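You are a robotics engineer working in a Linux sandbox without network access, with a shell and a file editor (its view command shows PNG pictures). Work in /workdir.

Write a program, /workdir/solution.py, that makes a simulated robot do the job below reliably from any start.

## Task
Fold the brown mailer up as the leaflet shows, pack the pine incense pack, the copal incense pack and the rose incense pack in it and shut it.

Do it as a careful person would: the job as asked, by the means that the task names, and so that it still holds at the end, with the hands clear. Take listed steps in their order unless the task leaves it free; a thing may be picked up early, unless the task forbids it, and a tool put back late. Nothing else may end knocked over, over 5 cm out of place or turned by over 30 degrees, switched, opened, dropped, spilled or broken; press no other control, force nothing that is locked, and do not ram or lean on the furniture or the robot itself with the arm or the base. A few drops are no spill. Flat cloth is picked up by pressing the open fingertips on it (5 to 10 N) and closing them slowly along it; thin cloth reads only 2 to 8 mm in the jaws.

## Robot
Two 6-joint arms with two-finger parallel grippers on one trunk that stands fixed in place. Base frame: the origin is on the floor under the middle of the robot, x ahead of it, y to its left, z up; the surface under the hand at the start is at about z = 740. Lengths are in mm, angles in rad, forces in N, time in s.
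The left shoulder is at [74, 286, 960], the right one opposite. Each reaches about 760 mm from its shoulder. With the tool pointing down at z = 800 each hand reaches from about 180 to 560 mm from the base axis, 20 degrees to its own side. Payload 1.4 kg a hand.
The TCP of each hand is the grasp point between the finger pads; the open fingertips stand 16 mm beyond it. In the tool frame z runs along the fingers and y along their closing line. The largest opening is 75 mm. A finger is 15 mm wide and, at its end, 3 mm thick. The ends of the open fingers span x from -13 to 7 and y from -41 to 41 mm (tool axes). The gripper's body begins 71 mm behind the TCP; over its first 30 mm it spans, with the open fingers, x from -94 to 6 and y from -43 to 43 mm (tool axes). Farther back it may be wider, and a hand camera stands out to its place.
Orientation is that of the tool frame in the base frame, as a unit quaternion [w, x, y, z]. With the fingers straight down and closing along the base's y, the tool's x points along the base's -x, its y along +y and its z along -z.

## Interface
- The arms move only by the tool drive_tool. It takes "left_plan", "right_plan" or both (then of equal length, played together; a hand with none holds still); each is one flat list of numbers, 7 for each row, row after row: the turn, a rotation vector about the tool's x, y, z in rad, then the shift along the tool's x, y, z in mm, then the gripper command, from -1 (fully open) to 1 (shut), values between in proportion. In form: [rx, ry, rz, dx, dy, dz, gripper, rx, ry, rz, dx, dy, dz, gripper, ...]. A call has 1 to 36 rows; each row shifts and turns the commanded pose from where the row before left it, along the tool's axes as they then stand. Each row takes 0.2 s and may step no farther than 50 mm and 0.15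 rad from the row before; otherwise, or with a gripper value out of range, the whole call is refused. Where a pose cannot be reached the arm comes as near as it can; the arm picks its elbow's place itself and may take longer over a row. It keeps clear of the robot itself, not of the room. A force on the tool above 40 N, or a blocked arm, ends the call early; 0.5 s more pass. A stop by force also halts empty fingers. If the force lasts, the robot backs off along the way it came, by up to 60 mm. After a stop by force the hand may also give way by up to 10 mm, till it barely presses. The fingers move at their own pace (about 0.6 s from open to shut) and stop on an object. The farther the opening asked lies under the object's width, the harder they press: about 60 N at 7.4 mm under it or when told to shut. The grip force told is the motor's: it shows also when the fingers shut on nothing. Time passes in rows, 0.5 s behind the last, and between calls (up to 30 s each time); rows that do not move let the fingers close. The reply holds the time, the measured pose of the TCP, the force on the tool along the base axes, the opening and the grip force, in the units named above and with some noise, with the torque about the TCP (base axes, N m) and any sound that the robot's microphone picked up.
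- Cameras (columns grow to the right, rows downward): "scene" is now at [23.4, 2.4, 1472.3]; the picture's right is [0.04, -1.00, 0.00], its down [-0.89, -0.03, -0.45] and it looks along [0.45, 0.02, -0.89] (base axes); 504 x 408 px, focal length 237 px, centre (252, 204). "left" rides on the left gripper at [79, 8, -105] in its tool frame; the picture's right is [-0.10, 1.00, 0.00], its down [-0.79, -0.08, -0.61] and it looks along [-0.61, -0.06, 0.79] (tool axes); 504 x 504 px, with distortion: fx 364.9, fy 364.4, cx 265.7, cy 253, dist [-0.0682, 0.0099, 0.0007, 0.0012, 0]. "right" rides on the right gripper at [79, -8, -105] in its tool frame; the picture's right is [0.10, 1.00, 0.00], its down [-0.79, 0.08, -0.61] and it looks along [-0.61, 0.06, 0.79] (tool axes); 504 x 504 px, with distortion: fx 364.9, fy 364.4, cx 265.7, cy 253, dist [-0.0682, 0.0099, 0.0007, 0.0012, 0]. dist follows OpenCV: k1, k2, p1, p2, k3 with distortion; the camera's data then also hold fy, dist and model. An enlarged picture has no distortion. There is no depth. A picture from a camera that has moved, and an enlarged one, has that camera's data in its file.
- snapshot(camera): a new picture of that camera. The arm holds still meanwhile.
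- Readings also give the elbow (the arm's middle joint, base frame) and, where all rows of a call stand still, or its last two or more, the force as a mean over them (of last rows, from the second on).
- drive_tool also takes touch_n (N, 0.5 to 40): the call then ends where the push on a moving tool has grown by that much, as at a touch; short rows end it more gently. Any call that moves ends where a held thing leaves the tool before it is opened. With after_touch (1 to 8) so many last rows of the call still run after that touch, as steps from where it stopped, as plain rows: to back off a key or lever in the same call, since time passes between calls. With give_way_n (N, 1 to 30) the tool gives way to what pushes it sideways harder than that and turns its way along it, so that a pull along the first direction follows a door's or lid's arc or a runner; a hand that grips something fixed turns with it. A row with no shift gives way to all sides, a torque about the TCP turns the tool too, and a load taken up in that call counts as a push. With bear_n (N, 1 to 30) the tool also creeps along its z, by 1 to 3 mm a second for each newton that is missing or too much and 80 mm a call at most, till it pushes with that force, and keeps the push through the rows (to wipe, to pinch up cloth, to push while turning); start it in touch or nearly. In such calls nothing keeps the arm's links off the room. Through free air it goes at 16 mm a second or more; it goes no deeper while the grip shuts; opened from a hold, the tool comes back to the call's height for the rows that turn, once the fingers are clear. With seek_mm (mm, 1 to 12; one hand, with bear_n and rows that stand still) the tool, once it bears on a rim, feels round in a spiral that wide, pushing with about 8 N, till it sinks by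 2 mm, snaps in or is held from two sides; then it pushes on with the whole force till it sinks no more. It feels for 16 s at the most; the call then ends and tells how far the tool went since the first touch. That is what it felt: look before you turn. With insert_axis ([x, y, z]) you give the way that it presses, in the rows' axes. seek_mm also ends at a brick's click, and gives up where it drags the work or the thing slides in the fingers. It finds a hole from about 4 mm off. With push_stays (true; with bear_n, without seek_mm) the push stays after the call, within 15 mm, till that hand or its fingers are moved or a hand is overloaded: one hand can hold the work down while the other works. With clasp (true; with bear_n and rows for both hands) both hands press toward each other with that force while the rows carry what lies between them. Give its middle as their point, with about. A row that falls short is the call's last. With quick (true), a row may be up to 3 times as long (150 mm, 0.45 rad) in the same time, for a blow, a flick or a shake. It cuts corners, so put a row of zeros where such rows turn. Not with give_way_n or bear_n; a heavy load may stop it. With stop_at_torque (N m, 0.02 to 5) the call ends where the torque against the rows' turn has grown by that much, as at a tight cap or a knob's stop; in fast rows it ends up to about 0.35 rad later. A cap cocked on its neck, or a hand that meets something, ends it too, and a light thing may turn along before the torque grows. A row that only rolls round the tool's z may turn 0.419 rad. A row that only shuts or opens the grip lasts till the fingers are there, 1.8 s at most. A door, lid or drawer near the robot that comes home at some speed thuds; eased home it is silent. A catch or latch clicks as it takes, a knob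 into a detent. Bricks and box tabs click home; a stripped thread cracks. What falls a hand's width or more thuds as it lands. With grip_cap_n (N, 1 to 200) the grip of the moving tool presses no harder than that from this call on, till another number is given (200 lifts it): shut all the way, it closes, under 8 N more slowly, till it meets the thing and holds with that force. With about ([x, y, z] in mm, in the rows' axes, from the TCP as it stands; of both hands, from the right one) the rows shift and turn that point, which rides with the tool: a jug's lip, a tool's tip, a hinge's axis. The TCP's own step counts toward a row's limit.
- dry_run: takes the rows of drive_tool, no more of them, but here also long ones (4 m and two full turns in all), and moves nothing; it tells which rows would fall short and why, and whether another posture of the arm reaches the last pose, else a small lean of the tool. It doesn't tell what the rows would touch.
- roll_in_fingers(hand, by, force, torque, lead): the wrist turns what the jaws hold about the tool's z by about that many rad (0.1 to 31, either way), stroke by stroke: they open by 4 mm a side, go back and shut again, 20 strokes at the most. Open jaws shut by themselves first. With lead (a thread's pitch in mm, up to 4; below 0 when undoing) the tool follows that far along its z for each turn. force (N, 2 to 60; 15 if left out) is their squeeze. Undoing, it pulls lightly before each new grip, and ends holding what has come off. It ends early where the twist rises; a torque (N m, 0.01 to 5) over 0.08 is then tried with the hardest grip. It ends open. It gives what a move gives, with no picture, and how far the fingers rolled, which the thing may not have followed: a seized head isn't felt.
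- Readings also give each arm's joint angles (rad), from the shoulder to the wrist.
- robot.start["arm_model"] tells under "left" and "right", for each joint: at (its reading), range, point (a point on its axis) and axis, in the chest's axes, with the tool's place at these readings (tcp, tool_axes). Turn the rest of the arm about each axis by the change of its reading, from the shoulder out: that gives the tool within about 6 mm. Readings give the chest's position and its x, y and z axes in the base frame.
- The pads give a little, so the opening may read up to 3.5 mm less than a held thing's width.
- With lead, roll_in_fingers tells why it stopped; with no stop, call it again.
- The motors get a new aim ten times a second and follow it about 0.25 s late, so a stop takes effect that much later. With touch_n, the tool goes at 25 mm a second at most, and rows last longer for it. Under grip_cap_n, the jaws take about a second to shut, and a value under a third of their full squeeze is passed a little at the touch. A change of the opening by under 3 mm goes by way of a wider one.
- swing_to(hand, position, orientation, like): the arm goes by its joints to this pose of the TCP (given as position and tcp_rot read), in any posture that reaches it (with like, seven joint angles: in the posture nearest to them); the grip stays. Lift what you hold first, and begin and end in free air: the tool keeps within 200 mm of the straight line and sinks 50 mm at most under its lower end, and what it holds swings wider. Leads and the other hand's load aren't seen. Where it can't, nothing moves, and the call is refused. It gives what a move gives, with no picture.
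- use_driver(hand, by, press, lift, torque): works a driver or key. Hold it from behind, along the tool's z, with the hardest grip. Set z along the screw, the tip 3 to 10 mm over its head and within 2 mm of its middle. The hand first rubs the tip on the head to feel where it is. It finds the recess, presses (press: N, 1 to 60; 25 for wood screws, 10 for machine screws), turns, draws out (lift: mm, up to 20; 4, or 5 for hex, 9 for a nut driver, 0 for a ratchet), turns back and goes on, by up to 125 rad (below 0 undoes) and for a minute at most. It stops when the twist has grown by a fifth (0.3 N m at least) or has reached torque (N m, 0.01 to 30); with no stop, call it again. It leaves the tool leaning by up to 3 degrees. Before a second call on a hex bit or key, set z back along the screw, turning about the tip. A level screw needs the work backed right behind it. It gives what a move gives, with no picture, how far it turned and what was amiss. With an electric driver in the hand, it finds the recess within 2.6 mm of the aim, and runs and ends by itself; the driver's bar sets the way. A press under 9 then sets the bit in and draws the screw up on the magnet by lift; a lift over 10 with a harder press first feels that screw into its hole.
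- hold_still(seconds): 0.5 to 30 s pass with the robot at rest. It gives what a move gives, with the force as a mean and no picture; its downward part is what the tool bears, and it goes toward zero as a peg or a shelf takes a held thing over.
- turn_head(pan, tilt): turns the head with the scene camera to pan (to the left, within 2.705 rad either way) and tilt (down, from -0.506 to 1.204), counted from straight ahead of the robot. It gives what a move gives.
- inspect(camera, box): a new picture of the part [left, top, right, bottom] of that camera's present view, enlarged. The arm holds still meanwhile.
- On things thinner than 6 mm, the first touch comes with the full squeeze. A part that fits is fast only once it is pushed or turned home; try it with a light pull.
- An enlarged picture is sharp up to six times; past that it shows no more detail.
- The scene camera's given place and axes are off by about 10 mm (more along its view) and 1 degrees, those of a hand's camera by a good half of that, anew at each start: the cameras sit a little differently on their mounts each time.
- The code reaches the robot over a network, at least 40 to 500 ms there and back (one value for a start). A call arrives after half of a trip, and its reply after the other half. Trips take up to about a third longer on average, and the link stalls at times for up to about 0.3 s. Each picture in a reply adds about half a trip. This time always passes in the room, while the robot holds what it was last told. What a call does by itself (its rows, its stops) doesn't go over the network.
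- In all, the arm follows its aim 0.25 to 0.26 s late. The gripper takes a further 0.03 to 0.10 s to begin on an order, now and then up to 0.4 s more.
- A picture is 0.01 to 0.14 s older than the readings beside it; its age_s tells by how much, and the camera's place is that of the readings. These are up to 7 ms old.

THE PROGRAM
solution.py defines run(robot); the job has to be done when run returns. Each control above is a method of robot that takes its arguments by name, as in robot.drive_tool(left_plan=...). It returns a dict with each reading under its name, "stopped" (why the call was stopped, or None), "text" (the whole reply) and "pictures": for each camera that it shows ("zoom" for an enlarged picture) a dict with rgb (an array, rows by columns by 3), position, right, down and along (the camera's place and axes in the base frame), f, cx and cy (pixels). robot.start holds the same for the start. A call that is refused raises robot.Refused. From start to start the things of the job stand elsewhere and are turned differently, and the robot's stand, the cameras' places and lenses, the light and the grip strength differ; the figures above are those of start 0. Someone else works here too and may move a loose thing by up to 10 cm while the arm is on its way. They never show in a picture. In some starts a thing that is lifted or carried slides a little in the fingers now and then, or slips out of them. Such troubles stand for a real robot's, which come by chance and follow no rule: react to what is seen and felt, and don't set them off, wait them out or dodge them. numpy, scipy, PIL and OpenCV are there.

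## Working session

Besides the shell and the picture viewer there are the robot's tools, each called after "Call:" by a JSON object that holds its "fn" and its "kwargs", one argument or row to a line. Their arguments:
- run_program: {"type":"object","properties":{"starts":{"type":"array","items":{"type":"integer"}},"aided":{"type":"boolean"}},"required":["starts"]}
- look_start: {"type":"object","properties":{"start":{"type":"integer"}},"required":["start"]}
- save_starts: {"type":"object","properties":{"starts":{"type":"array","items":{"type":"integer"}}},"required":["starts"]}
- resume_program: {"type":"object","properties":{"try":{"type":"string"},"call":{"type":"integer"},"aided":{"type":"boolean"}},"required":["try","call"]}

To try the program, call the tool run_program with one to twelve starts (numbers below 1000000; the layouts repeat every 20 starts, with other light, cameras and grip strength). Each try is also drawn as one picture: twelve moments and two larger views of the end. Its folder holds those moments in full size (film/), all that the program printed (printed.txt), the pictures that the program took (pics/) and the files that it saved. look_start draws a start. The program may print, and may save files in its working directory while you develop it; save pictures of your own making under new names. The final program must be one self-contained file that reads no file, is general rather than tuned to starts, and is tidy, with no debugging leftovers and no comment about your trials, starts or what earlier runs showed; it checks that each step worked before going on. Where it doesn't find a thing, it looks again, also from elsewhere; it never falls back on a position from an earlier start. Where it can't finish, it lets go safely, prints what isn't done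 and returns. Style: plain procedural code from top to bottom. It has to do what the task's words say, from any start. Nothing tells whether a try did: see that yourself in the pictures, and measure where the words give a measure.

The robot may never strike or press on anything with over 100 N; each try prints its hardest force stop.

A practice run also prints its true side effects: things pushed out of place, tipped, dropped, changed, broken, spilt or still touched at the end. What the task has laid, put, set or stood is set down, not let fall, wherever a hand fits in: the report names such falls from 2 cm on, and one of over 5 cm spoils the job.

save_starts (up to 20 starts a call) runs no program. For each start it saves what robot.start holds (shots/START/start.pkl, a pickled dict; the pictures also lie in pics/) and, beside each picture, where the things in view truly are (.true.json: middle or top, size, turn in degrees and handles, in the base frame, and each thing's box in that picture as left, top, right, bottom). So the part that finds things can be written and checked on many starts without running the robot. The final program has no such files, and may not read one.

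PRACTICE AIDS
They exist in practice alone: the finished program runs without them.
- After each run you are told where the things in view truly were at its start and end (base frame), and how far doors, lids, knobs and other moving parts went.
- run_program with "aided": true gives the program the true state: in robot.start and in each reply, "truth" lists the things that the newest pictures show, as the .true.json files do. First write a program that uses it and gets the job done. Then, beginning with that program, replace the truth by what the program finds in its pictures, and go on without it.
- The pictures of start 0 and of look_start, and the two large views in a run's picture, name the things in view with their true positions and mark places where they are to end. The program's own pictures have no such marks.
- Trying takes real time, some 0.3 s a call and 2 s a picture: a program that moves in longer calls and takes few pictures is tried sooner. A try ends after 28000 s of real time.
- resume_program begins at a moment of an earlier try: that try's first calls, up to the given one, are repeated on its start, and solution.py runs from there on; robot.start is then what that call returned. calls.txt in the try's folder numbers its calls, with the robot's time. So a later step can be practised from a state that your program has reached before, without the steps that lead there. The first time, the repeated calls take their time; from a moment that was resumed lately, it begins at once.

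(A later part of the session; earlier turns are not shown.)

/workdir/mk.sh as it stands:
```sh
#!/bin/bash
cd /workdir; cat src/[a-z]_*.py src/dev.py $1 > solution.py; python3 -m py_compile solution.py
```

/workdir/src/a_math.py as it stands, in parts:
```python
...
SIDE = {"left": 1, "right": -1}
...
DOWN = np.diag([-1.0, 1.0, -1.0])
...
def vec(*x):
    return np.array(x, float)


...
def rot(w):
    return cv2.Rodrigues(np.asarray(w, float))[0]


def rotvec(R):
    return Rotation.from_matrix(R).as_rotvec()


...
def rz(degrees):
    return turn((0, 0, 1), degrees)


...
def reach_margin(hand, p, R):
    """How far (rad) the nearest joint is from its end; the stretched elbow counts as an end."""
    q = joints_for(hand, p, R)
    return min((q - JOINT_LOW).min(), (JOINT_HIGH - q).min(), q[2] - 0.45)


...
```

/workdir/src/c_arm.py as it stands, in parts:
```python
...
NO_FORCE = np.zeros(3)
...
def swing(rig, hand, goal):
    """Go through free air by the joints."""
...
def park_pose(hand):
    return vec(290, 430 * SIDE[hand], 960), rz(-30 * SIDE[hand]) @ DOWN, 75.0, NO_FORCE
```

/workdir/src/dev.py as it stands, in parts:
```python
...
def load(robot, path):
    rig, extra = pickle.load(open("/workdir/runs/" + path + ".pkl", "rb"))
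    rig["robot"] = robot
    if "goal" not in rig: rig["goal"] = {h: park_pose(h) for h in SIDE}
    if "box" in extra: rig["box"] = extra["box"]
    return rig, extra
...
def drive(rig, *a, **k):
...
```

Call:
{"fn": "resume_program", "kwargs": {
  "try": "007_start3",
  "call": 188,
  "aided": true
}}

```text
start 3: the program ran to its end; ended at 189 s after 19 calls; force stops 0; side effects: none; picture: runs/012_start3/film.png
truly, at the start (base frame, mm): brown mailer middle [362.0, -10.0, 741.0], turned -93.0 degrees; pine incense pack middle [450.0, 313.0, 748.0], turned -72.0 degrees; brown mailer inside top [366.0, -10.0, 743.0], turned -93.0 degrees; copal incense pack middle [530.0, -226.0, 748.0], turned -79.0 degrees; rose incense pack middle [392.0, -311.0, 748.0], turned -89.0 degrees; brown mailer right inner wall middle [352.0, -236.0, 741.0], turned to -0.0 degrees (shut 90.0, open 0.0); brown mailer right wall top middle [353.0, -198.0, 741.0], turned to -0.0 degrees (shut 90.0, open 0.0); brown mailer right outer wall middle [355.0, -159.0, 741.0], turned to -0.0 degrees (shut 90.0, open 0.0); brown mailer right back ear middle [437.0, -145.0, 741.0], turned to 0.0 degrees (shut 90.0, open 0.0); brown mailer right front ear middle [275.0, -137.0, 741.0], turned to -0.0 degrees (shut 90.0, open 0.0); brown mailer right lid wing middle [519.0, -145.0, 741.0], turned to 0.0 degrees (shut 90.0, open 0.0); mould wall middle [377.0, -455.0, 763.0], turned -90.0 degrees; blue t-shirt middle [489.0, 640.0, 742.0], its own corners (two of the hem, then the upper outer ends) [[229.0, 822.0, 742.0], [229.0, 458.0, 743.0], [616.0, 365.0, 743.0], [616.0, 915.0, 743.0]], the middle of its top edge [713.0, 640.0, 742.0], 100% lying open; mould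 wall middle [346.0, -455.0, 763.0], turned -90.0 degrees; mould wall middle [408.0, -455.0, 763.0], turned -90.0 degrees; mould wall middle [315.0, -455.0, 763.0], turned -90.0 degrees
truly, at the end (base frame, mm): brown mailer middle [362.0, -10.0, 741.0], turned -93.0 degrees; pine incense pack middle [450.0, 313.0, 748.0], turned -72.0 degrees; brown mailer inside top [366.0, -10.0, 743.0], turned -93.0 degrees; copal incense pack middle [530.0, -226.0, 748.0], turned -79.0 degrees; rose incense pack middle [392.0, -311.0, 748.0], turned -89.0 degrees; brown mailer back wall middle [445.0, -14.0, 741.0], turned to -0.0 degrees (shut 90.0, open 0.0); brown mailer left back ear middle [449.0, 117.0, 741.0], turned to 0.0 degrees (shut 90.0, open 0.0); brown mailer front wall middle [279.0, -6.0, 741.0], turned to -0.0 degrees (shut 90.0, open 0.0); brown mailer left outer wall middle [369.0, 139.0, 741.0], turned to -0.0 degrees (shut 90.0, open 0.0); brown mailer lid middle [526.0, -18.0, 741.0], turned to -0.0 degrees (shut 90.0, open 0.0); brown mailer left front ear middle [286.0, 124.0, 741.0], turned to -0.0 degrees (shut 90.0, open 0.0); brown mailer left wall top middle [370.0, 177.0, 741.0], turned to -0.0 degrees (shut 90.0, open 0.0); brown mailer right front ear middle [275.0, -137.0, 741.0], turned to -0.0 degrees (shut 90.0, open 0.0); brown mailer right back ear middle [437.0, -145.0, 741.0], turned to 0.0 degrees (shut 90.0, open 0.0); brown mailer left lid wing middle [531.0, 110.0, 741.0], turned to 0.0 degrees (shut 90.0, open 0.0); brown mailer right outer wall middle [355.0, -159.0, 741.0], turned to -0.0 degrees (shut 90.0, open 0.0)
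truly, parts that move: brown mailer right inner wall turns from 90 (shut) to 0 (open) degrees: -0 at the start, -0 to -0 on the way, -0 at the end; brown mailer right wall top turns from 90 (shut) to 0 (open) degrees: -0 at the start, -0 to -0 on the way, -0 at the end; brown mailer right outer wall turns from 90 (shut) to 0 (open) degrees: -0 at the start, -0 to -0 on the way, -0 at the end; brown mailer right back ear turns from 90 (shut) to 0 (open) degrees: 0 at the start, 0 to 0 on the way, 0 at the end; brown mailer right front ear turns from 90 (shut) to 0 (open) degrees: -0 at the start, -0 to -0 on the way, -0 at the end; brown mailer right lid wing turns from 90 (shut) to 0 (open) degrees: 0 at the start, 0 to 0 on the way, 0 at the end; brown mailer left inner wall turns from 90 (shut) to 0 (open) degrees: -0 at the start, -0 to -0 on the way, -0 at the end; brown mailer left wall top turns from 90 (shut) to 0 (open) degrees: -0 at the start, -0 to -0 on the way, -0 at the end
.3 27.6  7.6] F [-4.9, 3.5, 1.1] gap 60.2  
 right aim [-124.  -35.    1.] at [-121.5  -59.3  130.7] F [1.1, 0.0, 1.3] gap 0.0  
down |  | ([362.0, -10.0, 741.0], -93.0, 0)
   !! right hand out of reach, approached as far as the arm can: row 2 (row 2: the arm would meet the other arm; short by 5.0 mm and 0.017 rad)
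 right aim [-121.  -35.    1.] at [-120.2  -59.7  129.1] F [-0.7, -0.8, 0.3] gap 0.0  
   !! right hand out of reach, approached as far as the arm can: row 1 (row 1: the arm would meet the other arm; short by 8.0 mm and 0.035 rad)
 right aim [-121.  -35.    1.] at [-120.2  -59.7  129.1] F [-1.1, -1.4, 0.6] gap 0.0  
   !! right hand out of reach, approached as far as the arm can: row 1 (row 1: the arm would meet the other arm; short by 8.0 mm and 0.035 rad)
 right aim [-121.  -35.    1.] at [-120.2  -59.7  129.1] F [-0.7, -1.0, -0.9] gap 0.0  
   !! right hand out of reach, approached as far as the arm can: row 1 (row 1: the arm would meet the other arm; short by 8.0 mm and 0.035 rad)
 right aim [-121.  -35.    1.] at [-120.2  -59.7  129.1] F [-0.6, -0.7, -0.6] gap 0.0  
push |  | ([362.0, -10.0, 741.0], -93.0, 0)
   !! right hand out of reach, approached as far as the arm can: row 1 (row 1: the arm would meet the other arm; short by 5.0 mm and 0.0 rad)
 right aim [-121.  -35.    4.] at [-120.2  -59.7  129.1] F [-0.5, -1.1, -0.1] gap 0.0  
up |  | ([362.0, -10.0, 741.0], -93.0, 0)
   !! right hand out of reach, approached as far as the arm can: row 1 (row 1: the arm would meet the other arm; short by 4.0 mm and 0.0 rad)
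 right aim [-121.  -35.    8.] at [-120.1  -59.7  129.1] F [-0.5, -0.8, 1.1] gap 0.0  
up |  | ([362.0, -10.0, 741.0], -93.0, 0)
   !! right hand out of reach, approached as far as the arm can: row 1 (row 1: the arm would meet the other arm; short by 4.0 mm and 0.0 rad)
 right aim [-121.  -35.   12.] at [-120.1  -59.7  129.1] F [-0.4, -0.6, -0.1] gap 0.0  
up |  | ([362.0, -10.0, 741.0], -93.0, 0)
   !! right hand out of reach, approached as far as the arm can: row 1 (row 1: the arm would meet the other arm; short by 4.0 mm and 0.0 rad)
 right aim [-121.  -35.   20.] at [-120.1  -59.7  129.1] F [-1.2, -0.3, 0.3] gap 0.0  
up |  | ([362.0, -10.0, 741.0], -93.0, 0)
   !! right hand out of reach, approached as far as the arm can: row 1 (row 1: the arm would meet the other arm; short by 5.0 mm and 0.0 rad)
 right aim [-121.  -35.   30.] at [-120.1  -59.6  129.1] F [0.0, -0.1, -0.3] gap 0.0  
up |  | ([362.0, -10.0, 741.0], -93.0, 0)
```

```bash
cd /workdir
cat > e.py <<'E'
import re
def run(robot):
    rig, ex = load(robot, "007_start3/cal")
    rng = np.random.default_rng(1); out = []
    def dry(h, poses, g):
        p0, R0 = rig["aim"][h]; rows = []
        for p, R in poses:
            rows += list(rotvec(R0.T @ R)) + list(R0.T @ (p - p0)) + [g]; p0, R0 = p, R
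        return robot.dry_run(**{h + "_plan": [float(x) for x in rows]})["text"]
    def rnd(h, lo, hi):
        while True:
            R = rot(rng.uniform(-1, 1, 3) * (.7, .7, 0)) @ rz(rng.uniform(-130, 130)) @ DOWN; p = rng.uniform(lo, hi)
            if reach_margin(h, p, R) > .15 and R[2, 2] < -.6: return p, R
    for k in range(24):
        if k == 12: drive(rig, **{h: [rig["goal"][h][:2] + (0.0, NO_FORCE)] for h in SIDE})
        p, R = rnd("left", (300, -20, 850), (430, 120, 870))
        try: swing(rig, "left", (p, R, 0, NO_FORCE))
        except robot.Refused: continue
        pl, Rl = rig["aim"]["left"]
        for j in range(12):
            p, R = rnd("right", pl + (-100, -230, -50), pl + (100, -200, 30))
            d = vec(0, 6.5, 0)
            t = dry("right", [(p + d * i, R) for i in range(36)], -1 if k < 12 else 1)
            m = re.search(r"\(row (\d+): ([^;]*)", t)
            if m and int(m.group(1)) > 1: out.append((pl, Rl, p + d * (int(m.group(1)) - 1.5), R, 75 * (k < 12), m.group(2)))
    swing(rig, "left", park_pose("left"))
    for j in range(60):
        p, R = rnd("right", (370, -150, 760), (390, 20, 900))
        d = vec(-7, 0, 0)
        t = dry("right", [(p + d * i, R) for i in range(36)], 1)
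        m = re.search(r"\(row (\d+): ([^;]*)", t)
        if m and int(m.group(1)) > 1: out.append((None, None, p + d * (int(m.group(1)) - 1.5), R, 0, m.group(2)))
    pickle.dump(out, open("clear.pkl", "wb")); print(len(out))
E
./mk.sh e.py
```

```text
(no output)
```

Call:
{"fn": "resume_program", "kwargs": {
  "try": "007_start3",
  "call": 188
}}

```text
start 3: the program ran to its end; ended at 244 s after 374 calls; force stops 0; side effects: none; picture: runs/013_start3/film.png
truly, at the start (base frame, mm): brown mailer middle [362.0, -10.0, 741.0], turned -93.0 degrees; pine incense pack middle [450.0, 313.0, 748.0], turned -72.0 degrees; brown mailer inside top [366.0, -10.0, 743.0], turned -93.0 degrees; copal incense pack middle [530.0, -226.0, 748.0], turned -79.0 degrees; rose incense pack middle [392.0, -311.0, 748.0], turned -89.0 degrees; brown mailer right inner wall middle [352.0, -236.0, 741.0], turned to -0.0 degrees (shut 90.0, open 0.0); brown mailer right wall top middle [353.0, -198.0, 741.0], turned to -0.0 degrees (shut 90.0, open 0.0); brown mailer right outer wall middle [355.0, -159.0, 741.0], turned to -0.0 degrees (shut 90.0, open 0.0); brown mailer right back ear middle [437.0, -145.0, 741.0], turned to 0.0 degrees (shut 90.0, open 0.0); brown mailer right front ear middle [275.0, -137.0, 741.0], turned to -0.0 degrees (shut 90.0, open 0.0); brown mailer right lid wing middle [519.0, -145.0, 741.0], turned to 0.0 degrees (shut 90.0, open 0.0); mould wall middle [377.0, -455.0, 763.0], turned -90.0 degrees; blue t-shirt middle [489.0, 640.0, 742.0], its own corners (two of the hem, then the upper outer ends) [[229.0, 822.0, 742.0], [229.0, 458.0, 743.0], [616.0, 365.0, 743.0], [616.0, 915.0, 743.0]], the middle of its top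 edge [713.0, 640.0, 742.0], 100% lying open; mould wall middle [346.0, -455.0, 763.0], turned -90.0 degrees; mould wall middle [408.0, -455.0, 763.0], turned -90.0 degrees; mould wall middle [315.0, -455.0, 763.0], turned -90.0 degrees
truly, at the end (base frame, mm): brown mailer middle [362.0, -10.0, 741.0], turned -93.0 degrees; pine incense pack middle [450.0, 313.0, 748.0], turned -72.0 degrees; brown mailer inside top [366.0, -10.0, 743.0], turned -93.0 degrees; copal incense pack middle [530.0, -226.0, 748.0], turned -79.0 degrees; rose incense pack middle [392.0, -311.0, 748.0], turned -89.0 degrees; mould wall middle [315.0, -455.0, 763.0], turned -90.0 degrees; mould wall middle [346.0, -455.0, 763.0], turned -90.0 degrees; mould wall middle [377.0, -455.0, 763.0], turned -90.0 degrees; mould wall middle [408.0, -455.0, 763.0], turned -90.0 degrees; rammer middle [446.0, -455.0, 771.0], turned -90.0 degrees; parts rack middle [420.0, -455.0, 749.0], turned -90.0 degrees; rammer middle [486.0, -455.0, 771.0], turned -90.0 degrees; brown mailer left inner wall middle [372.0, 215.0, 741.0], turned to -0.0 degrees (shut 90.0, open 0.0); rammer middle [526.0, -455.0, 771.0], turned -90.0 degrees; brown mailer right inner wall middle [352.0, -236.0, 741.0], turned to -0.0 degrees (shut 90.0, open 0.0); brown mailer left wall top middle [370.0, 177.0, 741.0], turned to -0.0 degrees (shut 90.0, open 0.0)
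truly, parts that move: brown mailer right inner wall turns from 90 (shut) to 0 (open) degrees: -0 at the start, -0 to -0 on the way, -0 at the end; brown mailer right wall top turns from 90 (shut) to 0 (open) degrees: -0 at the start, -0 to -0 on the way, -0 at the end; brown mailer right outer wall turns from 90 (shut) to 0 (open) degrees: -0 at the start, -0 to -0 on the way, -0 at the end; brown mailer right back ear turns from 90 (shut) to 0 (open) degrees: 0 at the start, 0 to 0 on the way, 0 at the end; brown mailer right front ear turns from 90 (shut) to 0 (open) degrees: -0 at the start, -0 to -0 on the way, -0 at the end; brown mailer right lid wing turns from 90 (shut) to 0 (open) degrees: 0 at the start, 0 to 0 on the way, 0 at the end; brown mailer left inner wall turns from 90 (shut) to 0 (open) degrees: -0 at the start, -0 to -0 on the way, -0 at the end; brown mailer left wall top turns from 90 (shut) to 0 (open) degrees: -0 at the start, -0 to -0 on the way, -0 at the end
233
```

```bash
cd /workdir && ls && wc -l src/*.py && cat src/a_math.py
```

```text
__pycache__
cal0.py
e.py
geo.py
k0.py
kin.py
mk.sh
mont.py
pics
rect.py
runs
shots
solution.py
src
start0
state
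t.py
tab.py
vis0.py
  127 src/a_math.py
  178 src/b_see.py
  215 src/c_arm.py
   58 src/d_cal.py
   48 src/dev.py
  626 total
"""Fold a roll-end mailer with two arms, pack three incense packs in it and shut it."""
import cv2
import numpy as np
from scipy.ndimage import map_coordinates
from scipy.optimize import least_squares
from scipy.spatial.transform import Rotation

# ---------------------------------------------------------------- geometry (mm, degrees)

TABLE = 740.0
SIDE = {"left": 1, "right": -1}
OTHER = {"left": "right", "right": "left"}
DOWN = np.diag([-1.0, 1.0, -1.0])
TIP = np.array([0.0, 0.0, 16.0])


def vec(*x):
    return np.array(x, float)


def unit(v):
    v = np.asarray(v, float)
    return v / np.linalg.norm(v, axis=-1, keepdims=True)


def rot(w):
    return cv2.Rodrigues(np.asarray(w, float))[0]


def rotvec(R):
    return Rotation.from_matrix(R).as_rotvec()


def turn(axis, degrees):
    return rot(unit(axis) * np.radians(degrees))


def rx(degrees):
    return turn((1, 0, 0), degrees)


def ry(degrees):
    return turn((0, 1, 0), degrees)


def rz(degrees):
    return turn((0, 0, 1), degrees)


def cos(degrees):
    return np.cos(np.radians(degrees))


def sin(degrees):
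    return np.sin(np.radians(degrees))


def frame(z, x):
    """Tool axes with the fingers along z and the camera side towards x."""
    z = unit(z)
    x = unit(np.asarray(x, float) - z * (z @ x))
    return np.c_[x, np.cross(z, x), z]


# ---------------------------------------------------------------- arm kinematics

JOINT_POINT = np.array([[0, 0, 0], [20, 0, 0], [20, 0, 264], [-40, 0, 509], [-79.5, 0, 583], [-40, 0, 583]])
JOINT_AXIS = np.array([[0, 0, 1], [0, 1, 0], [0, 1, 0], [0, 1, 0], [1, 0, 0], [0, 0, 1]], float)
JOINT_LOW = vec(-2.58, -1.535, 0.035, -1.535, -1.535, -2.059)
JOINT_HIGH = vec(2.58, 2.059, 3.054, 1.535, 1.535, 2.059)
LINK_MASS = ((1, (20, 0, 132), 1.5), (2, (-35, 0, 385), 1.0), (3, (-60, 0, 560), 0.5),
             (4, (-45, 0, 590), 0.4), (5, (-40, 0, 660), 0.7))
WRIST_TO_TCP = vec(44, 0, 166.25)


def shoulder(hand):
    return vec(60, 300 * SIDE[hand], 960)


def joints_for(hand, p, R):
    """Joint angles (zero: arm straight up) for a TCP pose; beyond reach, the stretched arm."""
    w = p - R @ WRIST_TO_TCP - shoulder(hand)
    swing = np.arctan2(w[1], w[0])
    local = rot((0, 0, -swing)) @ R
    yaw = -np.arcsin(np.clip(local[1, 2], -1, 1))
    pitch = (np.arctan2(local[0, 2], local[2, 2]) + 0.5) % (2 * np.pi) - 0.5
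    rest = (rot((0, pitch, 0)) @ rot((yaw, 0, 0))).T @ local
    x = np.hypot(w[0], w[1]) - 20 - 74 * np.sin(pitch)
    z = w[2] - 74 * np.cos(pitch)
    upper, fore = 264, np.hypot(60, 245)
    bend = np.arccos(np.clip((x * x + z * z - upper ** 2 - fore ** 2) / (2 * upper * fore), -1, 1))
    lift = np.arctan2(x, z) - np.arctan2(fore * np.sin(bend), upper + fore * np.cos(bend))
    elbow = bend + np.arctan2(60, 245)
    return vec(swing, lift, elbow, pitch - lift - elbow, yaw, np.arctan2(rest[1, 0], rest[0, 0]))


def reach_margin(hand, p, R):
    """How far (rad) the nearest joint is from its end; the stretched elbow counts as an end."""
    q = joints_for(hand, p, R)
    return min((q - JOINT_LOW).min(), (JOINT_HIGH - q).min(), q[2] - 0.45)


def links_at(hand, q):
    R, t, links = np.eye(3), shoulder(hand), []
    for point, axis, angle in zip(JOINT_POINT, JOINT_AXIS, q):
        step = rot(axis * angle)
        t = t + R @ (point - step @ point)
        R = R @ step
        links.append((R, t))
    return links


def tool_at(hand, q):
    R, t = links_at(hand, q)[-1]
    return t + R @ (JOINT_POINT[5] + WRIST_TO_TCP), R


def weight_torques(hand, q):
    links = links_at(hand, q)
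    points = np.array([t + R @ p for (R, t), p in zip(links, JOINT_POINT)])
    axes = np.array([R @ a for (R, _), a in zip(links, JOINT_AXIS)])
    torque = np.zeros(6)
    for k, centre, mass in LINK_MASS:
        arm = links[k][1] + links[k][0] @ centre - points[:k + 1]
        torque[:k + 1] += 9.81e-3 * mass * (arm[:, 0] * axes[:k + 1, 1] - arm[:, 1] * axes[:k + 1, 0])
    return torque
```

```bash
cd /workdir && cat src/c_arm.py src/d_cal.py src/dev.py
```

```text
# ---------------------------------------------------------------- where the arms truly are
# An arm's calibration: joint offsets [0:6], sag of joints 2 to 5 [6:10], turn [10:13] and shift [13:16]
# of its foot, turn [16:19] and shift [19:22] of its camera on the mount.

CALIBRATION_SPREAD = np.r_[[0.05] * 6, 0.003, 0.004, 0.015, 0.015, 0.01, 0.01, 0.03, 20, 20, 5, [0.012] * 3, [6] * 3]
FINGER_CORNER = vec(6.0, 1.5, 15.5)


def camera_mount(hand):
    s = SIDE[hand]
    along = unit((-0.609, -0.0595 * s, 0.791))
    right = unit(np.cross((0, 0, -1), along) * (1, 1, 0))
    return vec(79, 8 * s, -105), np.c_[right, np.cross(along, right), along]


def joint_errors(hand, cal, q):
    return cal[:6] + np.r_[0, cal[6:10] * weight_torques(hand, q)[1:5], 0]


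def true_pose(hand, cal, p, R):
    """The TCP's true pose for a pose as the motors read it."""
    q = joints_for(hand, p, R)
    p, R = tool_at(hand, q + joint_errors(hand, cal, q))
    foot = rot(cal[10:13])
    return foot @ (p - shoulder(hand)) + shoulder(hand) + cal[13:16], foot @ R


def motor_pose(hand, cal, p, R):
    """The pose to command so that the TCP truly is at p, R."""
    foot = rot(cal[10:13])
    q = joints_for(hand, foot.T @ (p - shoulder(hand) - cal[13:16]) + shoulder(hand), foot.T @ R)
    return tool_at(hand, q - joint_errors(hand, cal, q - joint_errors(hand, cal, q)))


def true_mount(hand, cal):
    place, axes = camera_mount(hand)
    return place + cal[19:22], rot(cal[16:19]) @ axes


def true_view(hand, cal, view):
    """A hand camera's view with the camera where it truly is."""
    place, axes = camera_mount(hand)
    R = view["R"] @ axes.T
    R = rot(rotvec(R))
    p, R = true_pose(hand, cal, view["p"] - R @ place, R)
    place, axes = true_mount(hand, cal)
    return dict(view, p=p + R @ place, R=R @ axes)


def fingertip_pixels(views):
    """The two open fingertips, from pictures that show them before changing backgrounds."""
    bright = np.percentile([v["rgb"][..., 0] for v in views], 85, axis=0).astype(np.float32)
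    fine = cv2.resize(bright, None, fx=4, fy=4, interpolation=cv2.INTER_CUBIC)
    level = (np.percentile(bright[120:260, 150:380], 70) + np.median(bright[330:400, 110:140])) / 2
    _, labels = cv2.connectedComponents((fine < level).astype(np.uint8))
    dark = (fine < level) & (labels == np.bincount(labels[1800:][labels[1800:] > 0]).argmax())
    tips = []
    for left, right in ((90, 265), (275, 470)):
        rows, columns = np.nonzero(dark[:, 4 * left:4 * right])
        top = rows.min()
        tips.append(((columns[(rows >= top + 6) & (rows <= top + 12)].mean() + 0.5) / 4 + left - 0.5, top / 4 - 0.5))
    return np.array(tips)


def sighting(view, box, edges, x):
    """A camera pose measured on the blank, with the weights that its accuracy deserves."""
    seen = shifted(view, x)
    steps = np.diag([1e-4] * 3 + [0.03] * 3)
    base = edge_misses(seen, box, edges)
    slope = np.array([(edge_misses(shifted(seen, s), box, edges) - base) / s.max() for s in steps]).T
    spread = np.linalg.inv(slope.T @ slope / 0.6 ** 2) + np.diag([0.002] * 3 + [0.6] * 3) ** 2
    return seen["p"], seen["R"], np.linalg.cholesky(np.linalg.inv(spread)).T


def fit_arm(hand, cal, sightings, tips=None):
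    """Calibration that explains the sightings [(view as read, place, axes, weights)] and the fingertips."""
    corners = np.array([FINGER_CORNER * (1, s, 1) + (0, 37.5 * s, 0) for s in (-1, 1)])

    def misses(cal):
        out = [cal / CALIBRATION_SPREAD]
        for view, p, R, weights in sightings:
            model = true_view(hand, cal, view)
            out.append(weights @ np.r_[rotvec(model["R"] @ R.T), model["p"] - p])
        if tips is not None:
            p, R = true_mount(hand, cal)
            out.append((project(dict(sightings[0][0], p=p, R=R), corners) - tips).ravel() / 0.4)
        return np.concatenate(out)

    fit = least_squares(misses, cal, x_scale=CALIBRATION_SPREAD, loss="soft_l1", f_scale=2.5, max_nfev=15)
    return fit.x, fit.fun[22:]


# ---------------------------------------------------------------- moving
# A goal for a hand is (fingertip point, tool axes, opening, force that the tips exert), truly, in the room.

ROW_TIME = 0.2
JOINT_STIFFNESS = vec(80, 80, 80, 13, 13, 13)
NO_FORCE = np.zeros(3)


class Failed(Exception):
    """A step that could not be done."""


def new_rig(robot):
    rig = {"robot": robot, "read": robot.start, "head": view_of(robot.start["pictures"]["scene"]),
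           "scene": np.zeros(6), "cal": {h: np.zeros(22) for h in SIDE}, "goal": {}, "aim": {}, "trim": {}}
    for hand in SIDE:
        restart_from_here(rig, hand, 75.0)
    return rig


def read_pose(rig, hand):
    w, x, y, z = rig["read"][hand + "_tcp_rot"]
    return np.array(rig["read"][hand + "_position"], float), Rotation.from_quat((x, y, z, w)).as_matrix()


def tip_pose(rig, hand):
    """Where the fingertips are now."""
    p, R = true_pose(hand, rig["cal"][hand], *read_pose(rig, hand))
    return p + R @ TIP, R


def restart_from_here(rig, hand, gap):
    rig["aim"][hand], rig["trim"][hand] = read_pose(rig, hand), np.zeros(3)
    rig["goal"][hand] = (*tip_pose(rig, hand), gap, NO_FORCE)


def command_for(rig, hand, goal):
    """The pose to command for a goal: the soft joints are led ahead by what the force bends them."""
    tip, R, _, force = goal
    p, R = motor_pose(hand, rig["cal"][hand], tip - R @ TIP, R)
    if not force.any():
        return p, R
    q = joints_for(hand, p, R)
    torque = [np.cross(p + R @ TIP - t - L @ point, force) @ L @ axis / 1000
              for (L, t), point, axis in zip(links_at(hand, q), JOINT_POINT, JOINT_AXIS)]
    return tool_at(hand, q + torque / JOINT_STIFFNESS)


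def swing(rig, hand, goal):
    """Go through free air by the joints."""
    p, R = command_for(rig, hand, goal)
    q, s = joints_for(hand, p, R), SIDE[hand]
    x, y, z, w = Rotation.from_matrix(R).as_quat()
    like = vec(-s * q[0], q[1], 0, q[2], q[3], np.pi / 2 - s * q[4], -s * q[5])
    rig["read"] = rig["robot"].swing_to(hand=hand, position=p.tolist(), orientation=vec(w, x, y, z).tolist(),
                                        like=like.tolist())
    rig["aim"][hand], rig["trim"][hand] = (p, R), np.zeros(3)
    rig["goal"][hand] = (goal[0], goal[1], rig["goal"][hand][2], NO_FORCE)


def between(a, b, share):
    return (a[0] + (b[0] - a[0]) * share, a[1] @ rot(rotvec(a[1].T @ b[1]) * share),
            a[2] + (b[2] - a[2]) * share, a[3] + (b[3] - a[3]) * share)


def rows_needed(a, b, speed):
    way = np.linalg.norm(b[0] - a[0]) + 3 * np.linalg.norm(b[3] - a[3])
    return max(1, int(np.ceil(max(way / min(speed * ROW_TIME, 40),
                                  np.linalg.norm(rotvec(a[1].T @ b[1])) / min(speed / 700, 0.12),
                                  abs(b[2] - a[2]) / min(speed * ROW_TIME * 2, 25)) - 1e-6)))


def drive(rig, speed=120.0, pause=0, **paths):
    """Lead one or both hands through lists of goals, in step, at no more than speed (mm/s)."""
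    goals = {hand: [rig["goal"][hand]] for hand in paths}
    for k in range(max(len(path) for path in paths.values())):
        legs = {hand: (goals[hand][-1], path[min(k, len(path) - 1)]) for hand, path in paths.items()}
        count = max(rows_needed(a, b, speed) for a, b in legs.values())
        for hand, (a, b) in legs.items():
            goals[hand] += [between(a, b, (i + 1) / count) for i in range(count)]
    rows = {hand: [] for hand in paths}
    for hand in paths:
        for goal in goals[hand][1:] + goals[hand][-1:] * pause:
            (p0, R0), (p1, R1) = rig["aim"][hand], command_for(rig, hand, goal)
            p1 = p1 + rig["trim"][hand]
            rows[hand].append(np.r_[rotvec(R0.T @ R1), R0.T @ (p1 - p0), np.clip(1 - goal[2] / 37.5, -1, 1)])
            rig["aim"][hand], rig["goal"][hand] = (p1, R1), goal
    for first in range(0, len(next(iter(rows.values()))), 36):
        plans = {hand + "_plan": np.ravel(rows[hand][first:first + 36]).tolist() for hand in paths}
        rig["read"] = rig["robot"].drive_tool(**plans)
        if rig["read"]["stopped"]:
            for hand in paths:
                restart_from_here(rig, hand, rig["goal"][hand][2])
            return False
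    return True


def settle(rig, *hands):
    """In free air: take up most of what the soft joints leave between goal and reading."""
    for hand in hands:
        rig["trim"][hand] = rig["trim"][hand] + 0.6 * np.clip(rig["goal"][hand][0] - tip_pose(rig, hand)[0], -12, 12)
    drive(rig, **{hand: [rig["goal"][hand]] for hand in hands})


def look(rig, hand):
    return true_view(hand, rig["cal"][hand], view_of(rig["robot"].snapshot(camera=hand)["pictures"][hand]))


def look_down(rig, centre, half_width):
    """An enlarged view from the head of the place around a point."""
    whole = shifted(rig["head"], rig["scene"])
    x, y = project(whole, np.asarray(centre, float))
    w = half_width * whole["f"][0] / ((centre - whole["p"]) @ whole["R"][:, 2])
    w = min(w, 250)
    x, y = np.clip(x, w, 504 - w), np.clip(y, 0.81 * w, 408 - 0.81 * w)
    reply = rig["robot"].inspect(camera="scene", box=[int(x - w), int(y - 0.81 * w), int(x + w), int(y + 0.81 * w)])
    return shifted(view_of(reply["pictures"]["zoom"]), rig["scene"])


def park_pose(hand):
    return vec(290, 430 * SIDE[hand], 960), rz(-30 * SIDE[hand]) @ DOWN, 75.0, NO_FORCE


# ---------------------------------------------------------------- finding the blank, calibrating on it

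def find_blank(rig):
    """The blank's place; the head camera's own pose is corrected on it."""
    _, box = search_blank(view_of(rig["robot"].snapshot(camera="scene")["pictures"]["scene"]))
    wide = look_down(rig, in_room(box, (70, 0, 0)), 330)
    box, _ = fit_blank(wide, box, (20, 12, 8))
    views = [wide] + [look_down(rig, in_room(box, at), 150) for at in ((0, 150, 0), (0, -150, 0), (170, 0, 0))]
    x = np.zeros(6)
    for reach in (14, 7, 3, 3):
        edges = [outline_edges(shifted(view, x), box, reach) for view in views]
        x = least_squares(lambda x: np.concatenate([edge_misses(shifted(v, x), box, e) for v, e in zip(views, edges)]),
                          x, loss="cauchy", f_scale=reach / 6, x_scale=[0.01] * 3 + [3] * 3).x
    rig["scene"] = x
    print("scene", np.degrees(x[:3]), x[3:], [len(e[0]) for e in edges])
    return box


def calibration_poses(hand, box, count, seed=0):
    rng, poses = np.random.default_rng(seed), []
    while len(poses) < count:
        R = rot(rng.uniform(-1, 1, 3) * (0.8, 0.8, 0)) @ rz(rng.uniform(-110, 110)) @ DOWN
        tip = in_room(box, (rng.uniform(-120, 120), rng.uniform(-220, 220), rng.uniform(50, 130)))
        camera, sight = tip + R @ (79, 0, -121), R @ unit((-0.45, 0, 0.89))
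        if reach_margin(hand, tip - R @ TIP, R) < 0.12 or (tip - R @ (44, 0, 180))[0] < 170 or sight[2] > -0.65:
            continue
        if in_box(box, tip + R @ (-94, 0, -87))[0] > 230:
            continue
        spot = in_box(box, camera + sight * (TABLE - camera[2]) / sight[2])
        if np.hypot(spot[0] - 30, spot[1]) < 130 and camera[2] > TABLE + 190:
            poses.append((tip, R))
    return poses


def calibrate(rig, hand, box, count=14):
    sightings, cal = [], np.zeros(22)
    for tip, R in calibration_poses(hand, box, count):
        try:
            swing(rig, hand, (tip, R, 75.0, NO_FORCE))
        except rig["robot"].Refused:
            continue
        rig["read"] = rig["robot"].hold_still(seconds=0.5)
        read = view_of(rig["robot"].snapshot(camera=hand)["pictures"][hand])
        view = true_view(hand, cal, read)
        found = fit_camera(view, box, len(sightings) < 4)
        if found:
            sightings.append((read, *sighting(view, box, found[1], found[0])))
            RAW.append((hand, rig["read"], {k: read[k] for k in ("p", "R", "f", "c", "dist")}, sightings[-1][1:], len(found[1][0])))
            if len(sightings) in (1, 2, 4, 7):
                cal, _ = fit_arm(hand, cal, sightings)
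    tips = fingertip_pixels([s[0] for s in sightings])
    RAW.append((hand, tips))
    rig["cal"][hand], misses = fit_arm(hand, cal, sightings, tips)
    cal = rig["cal"][hand]
    print(hand, len(sightings), "rms %.2f" % misses.std(), np.degrees(cal[:13]), cal[13:16], np.degrees(cal[16:19]), cal[19:], tips.ravel(), misses[-4:])
    swing(rig, hand, park_pose(hand))


import pickle, os
from PIL import Image
np.set_printoptions(precision=1, suppress=True, linewidth=200)
RAW = []
def save(rig, name, **extra):
    pickle.dump(({k: v for k, v in rig.items() if k != "robot"}, extra), open(name + ".pkl", "wb"))
def load(robot, path):
    rig, extra = pickle.load(open("/workdir/runs/" + path + ".pkl", "rb"))
    rig["robot"] = robot
    if "goal" not in rig: rig["goal"] = {h: park_pose(h) for h in SIDE}
    if "box" in extra: rig["box"] = extra["box"]
    return rig, extra
SHORT = {"front wall": "F", "back wall": "B", "lid": "LID", "tuck flap": "TUCK"}
for _s in ("left", "right"):
    for _n, _k in (("front ear", "fe"), ("back ear", "be"), ("outer wall", "o"), ("wall top", "t"), ("inner wall", "i"), ("lid wing", "w")):
        SHORT[_s + " " + _n] = _s[0].upper() + _k
def truth(rig, tag="", cams=("scene",), at=None, half=260):
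    T = {}
    for c in cams:
        if c == "scene":
            whole = shifted(rig["head"], rig["scene"])
            centre = in_room(rig["box"], (30, 0, 40) if at is None else at)
            x, y = project(whole, centre)
            w = half * whole["f"][0] / ((centre - whole["p"]) @ whole["R"][:, 2])
            r = rig["robot"].inspect(camera="scene", box=[int(x - w), int(y - 0.81 * w), int(x + w), int(y + 0.81 * w)])
        else:
            r = rig["robot"].snapshot(camera=c)
        for t in r.get("truth", []): T[t["name"]] = t
    o = " ".join("%s=%.0f" % (SHORT[n[13:]], t["now"]) for n, t in sorted(T.items()) if "now" in t and n[13:] in SHORT and abs(t["now"]) > 0.6)
    m = T.get("brown mailer")
    print(tag, "|", o, "|", (m["centre"], m["yaw"], m["tilt"]) if m else "")
    return T
def state(rig, h, tag=""):
    p, R = tip_pose(rig, h)
    print(tag, h, "aim", in_box(rig["box"], rig["goal"][h][0]), "at", in_box(rig["box"], p), "F", rig["read"][h + "_force"], "gap", rig["read"][h + "_opening"], rig["read"]["stopped"] or "", rig["read"].get("sound", ""))
def bp(rig, p, R, gap=0.0, F=(0, 0, 0)):
    return in_room(rig["box"], p), rz(rig["box"][2]) @ R, gap, rz(rig["box"][2]) @ F
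LOG = []
_drive = drive
def drive(rig, *a, **k):
    ok = _drive(rig, *a, **k)
    for h in SIDE:
        LOG.append((h, rig["aim"][h], read_pose(rig, h), rig["read"][h + "_force"], rig["read"][h + "_ft_torque"]))
    known = ("time", "left_", "right_", "chest", "head", "left joints", "right joints")
    for line in rig["read"]["text"].split("\n"):
        if not line.startswith(known): print("   !!", line[:200])
    return ok
```

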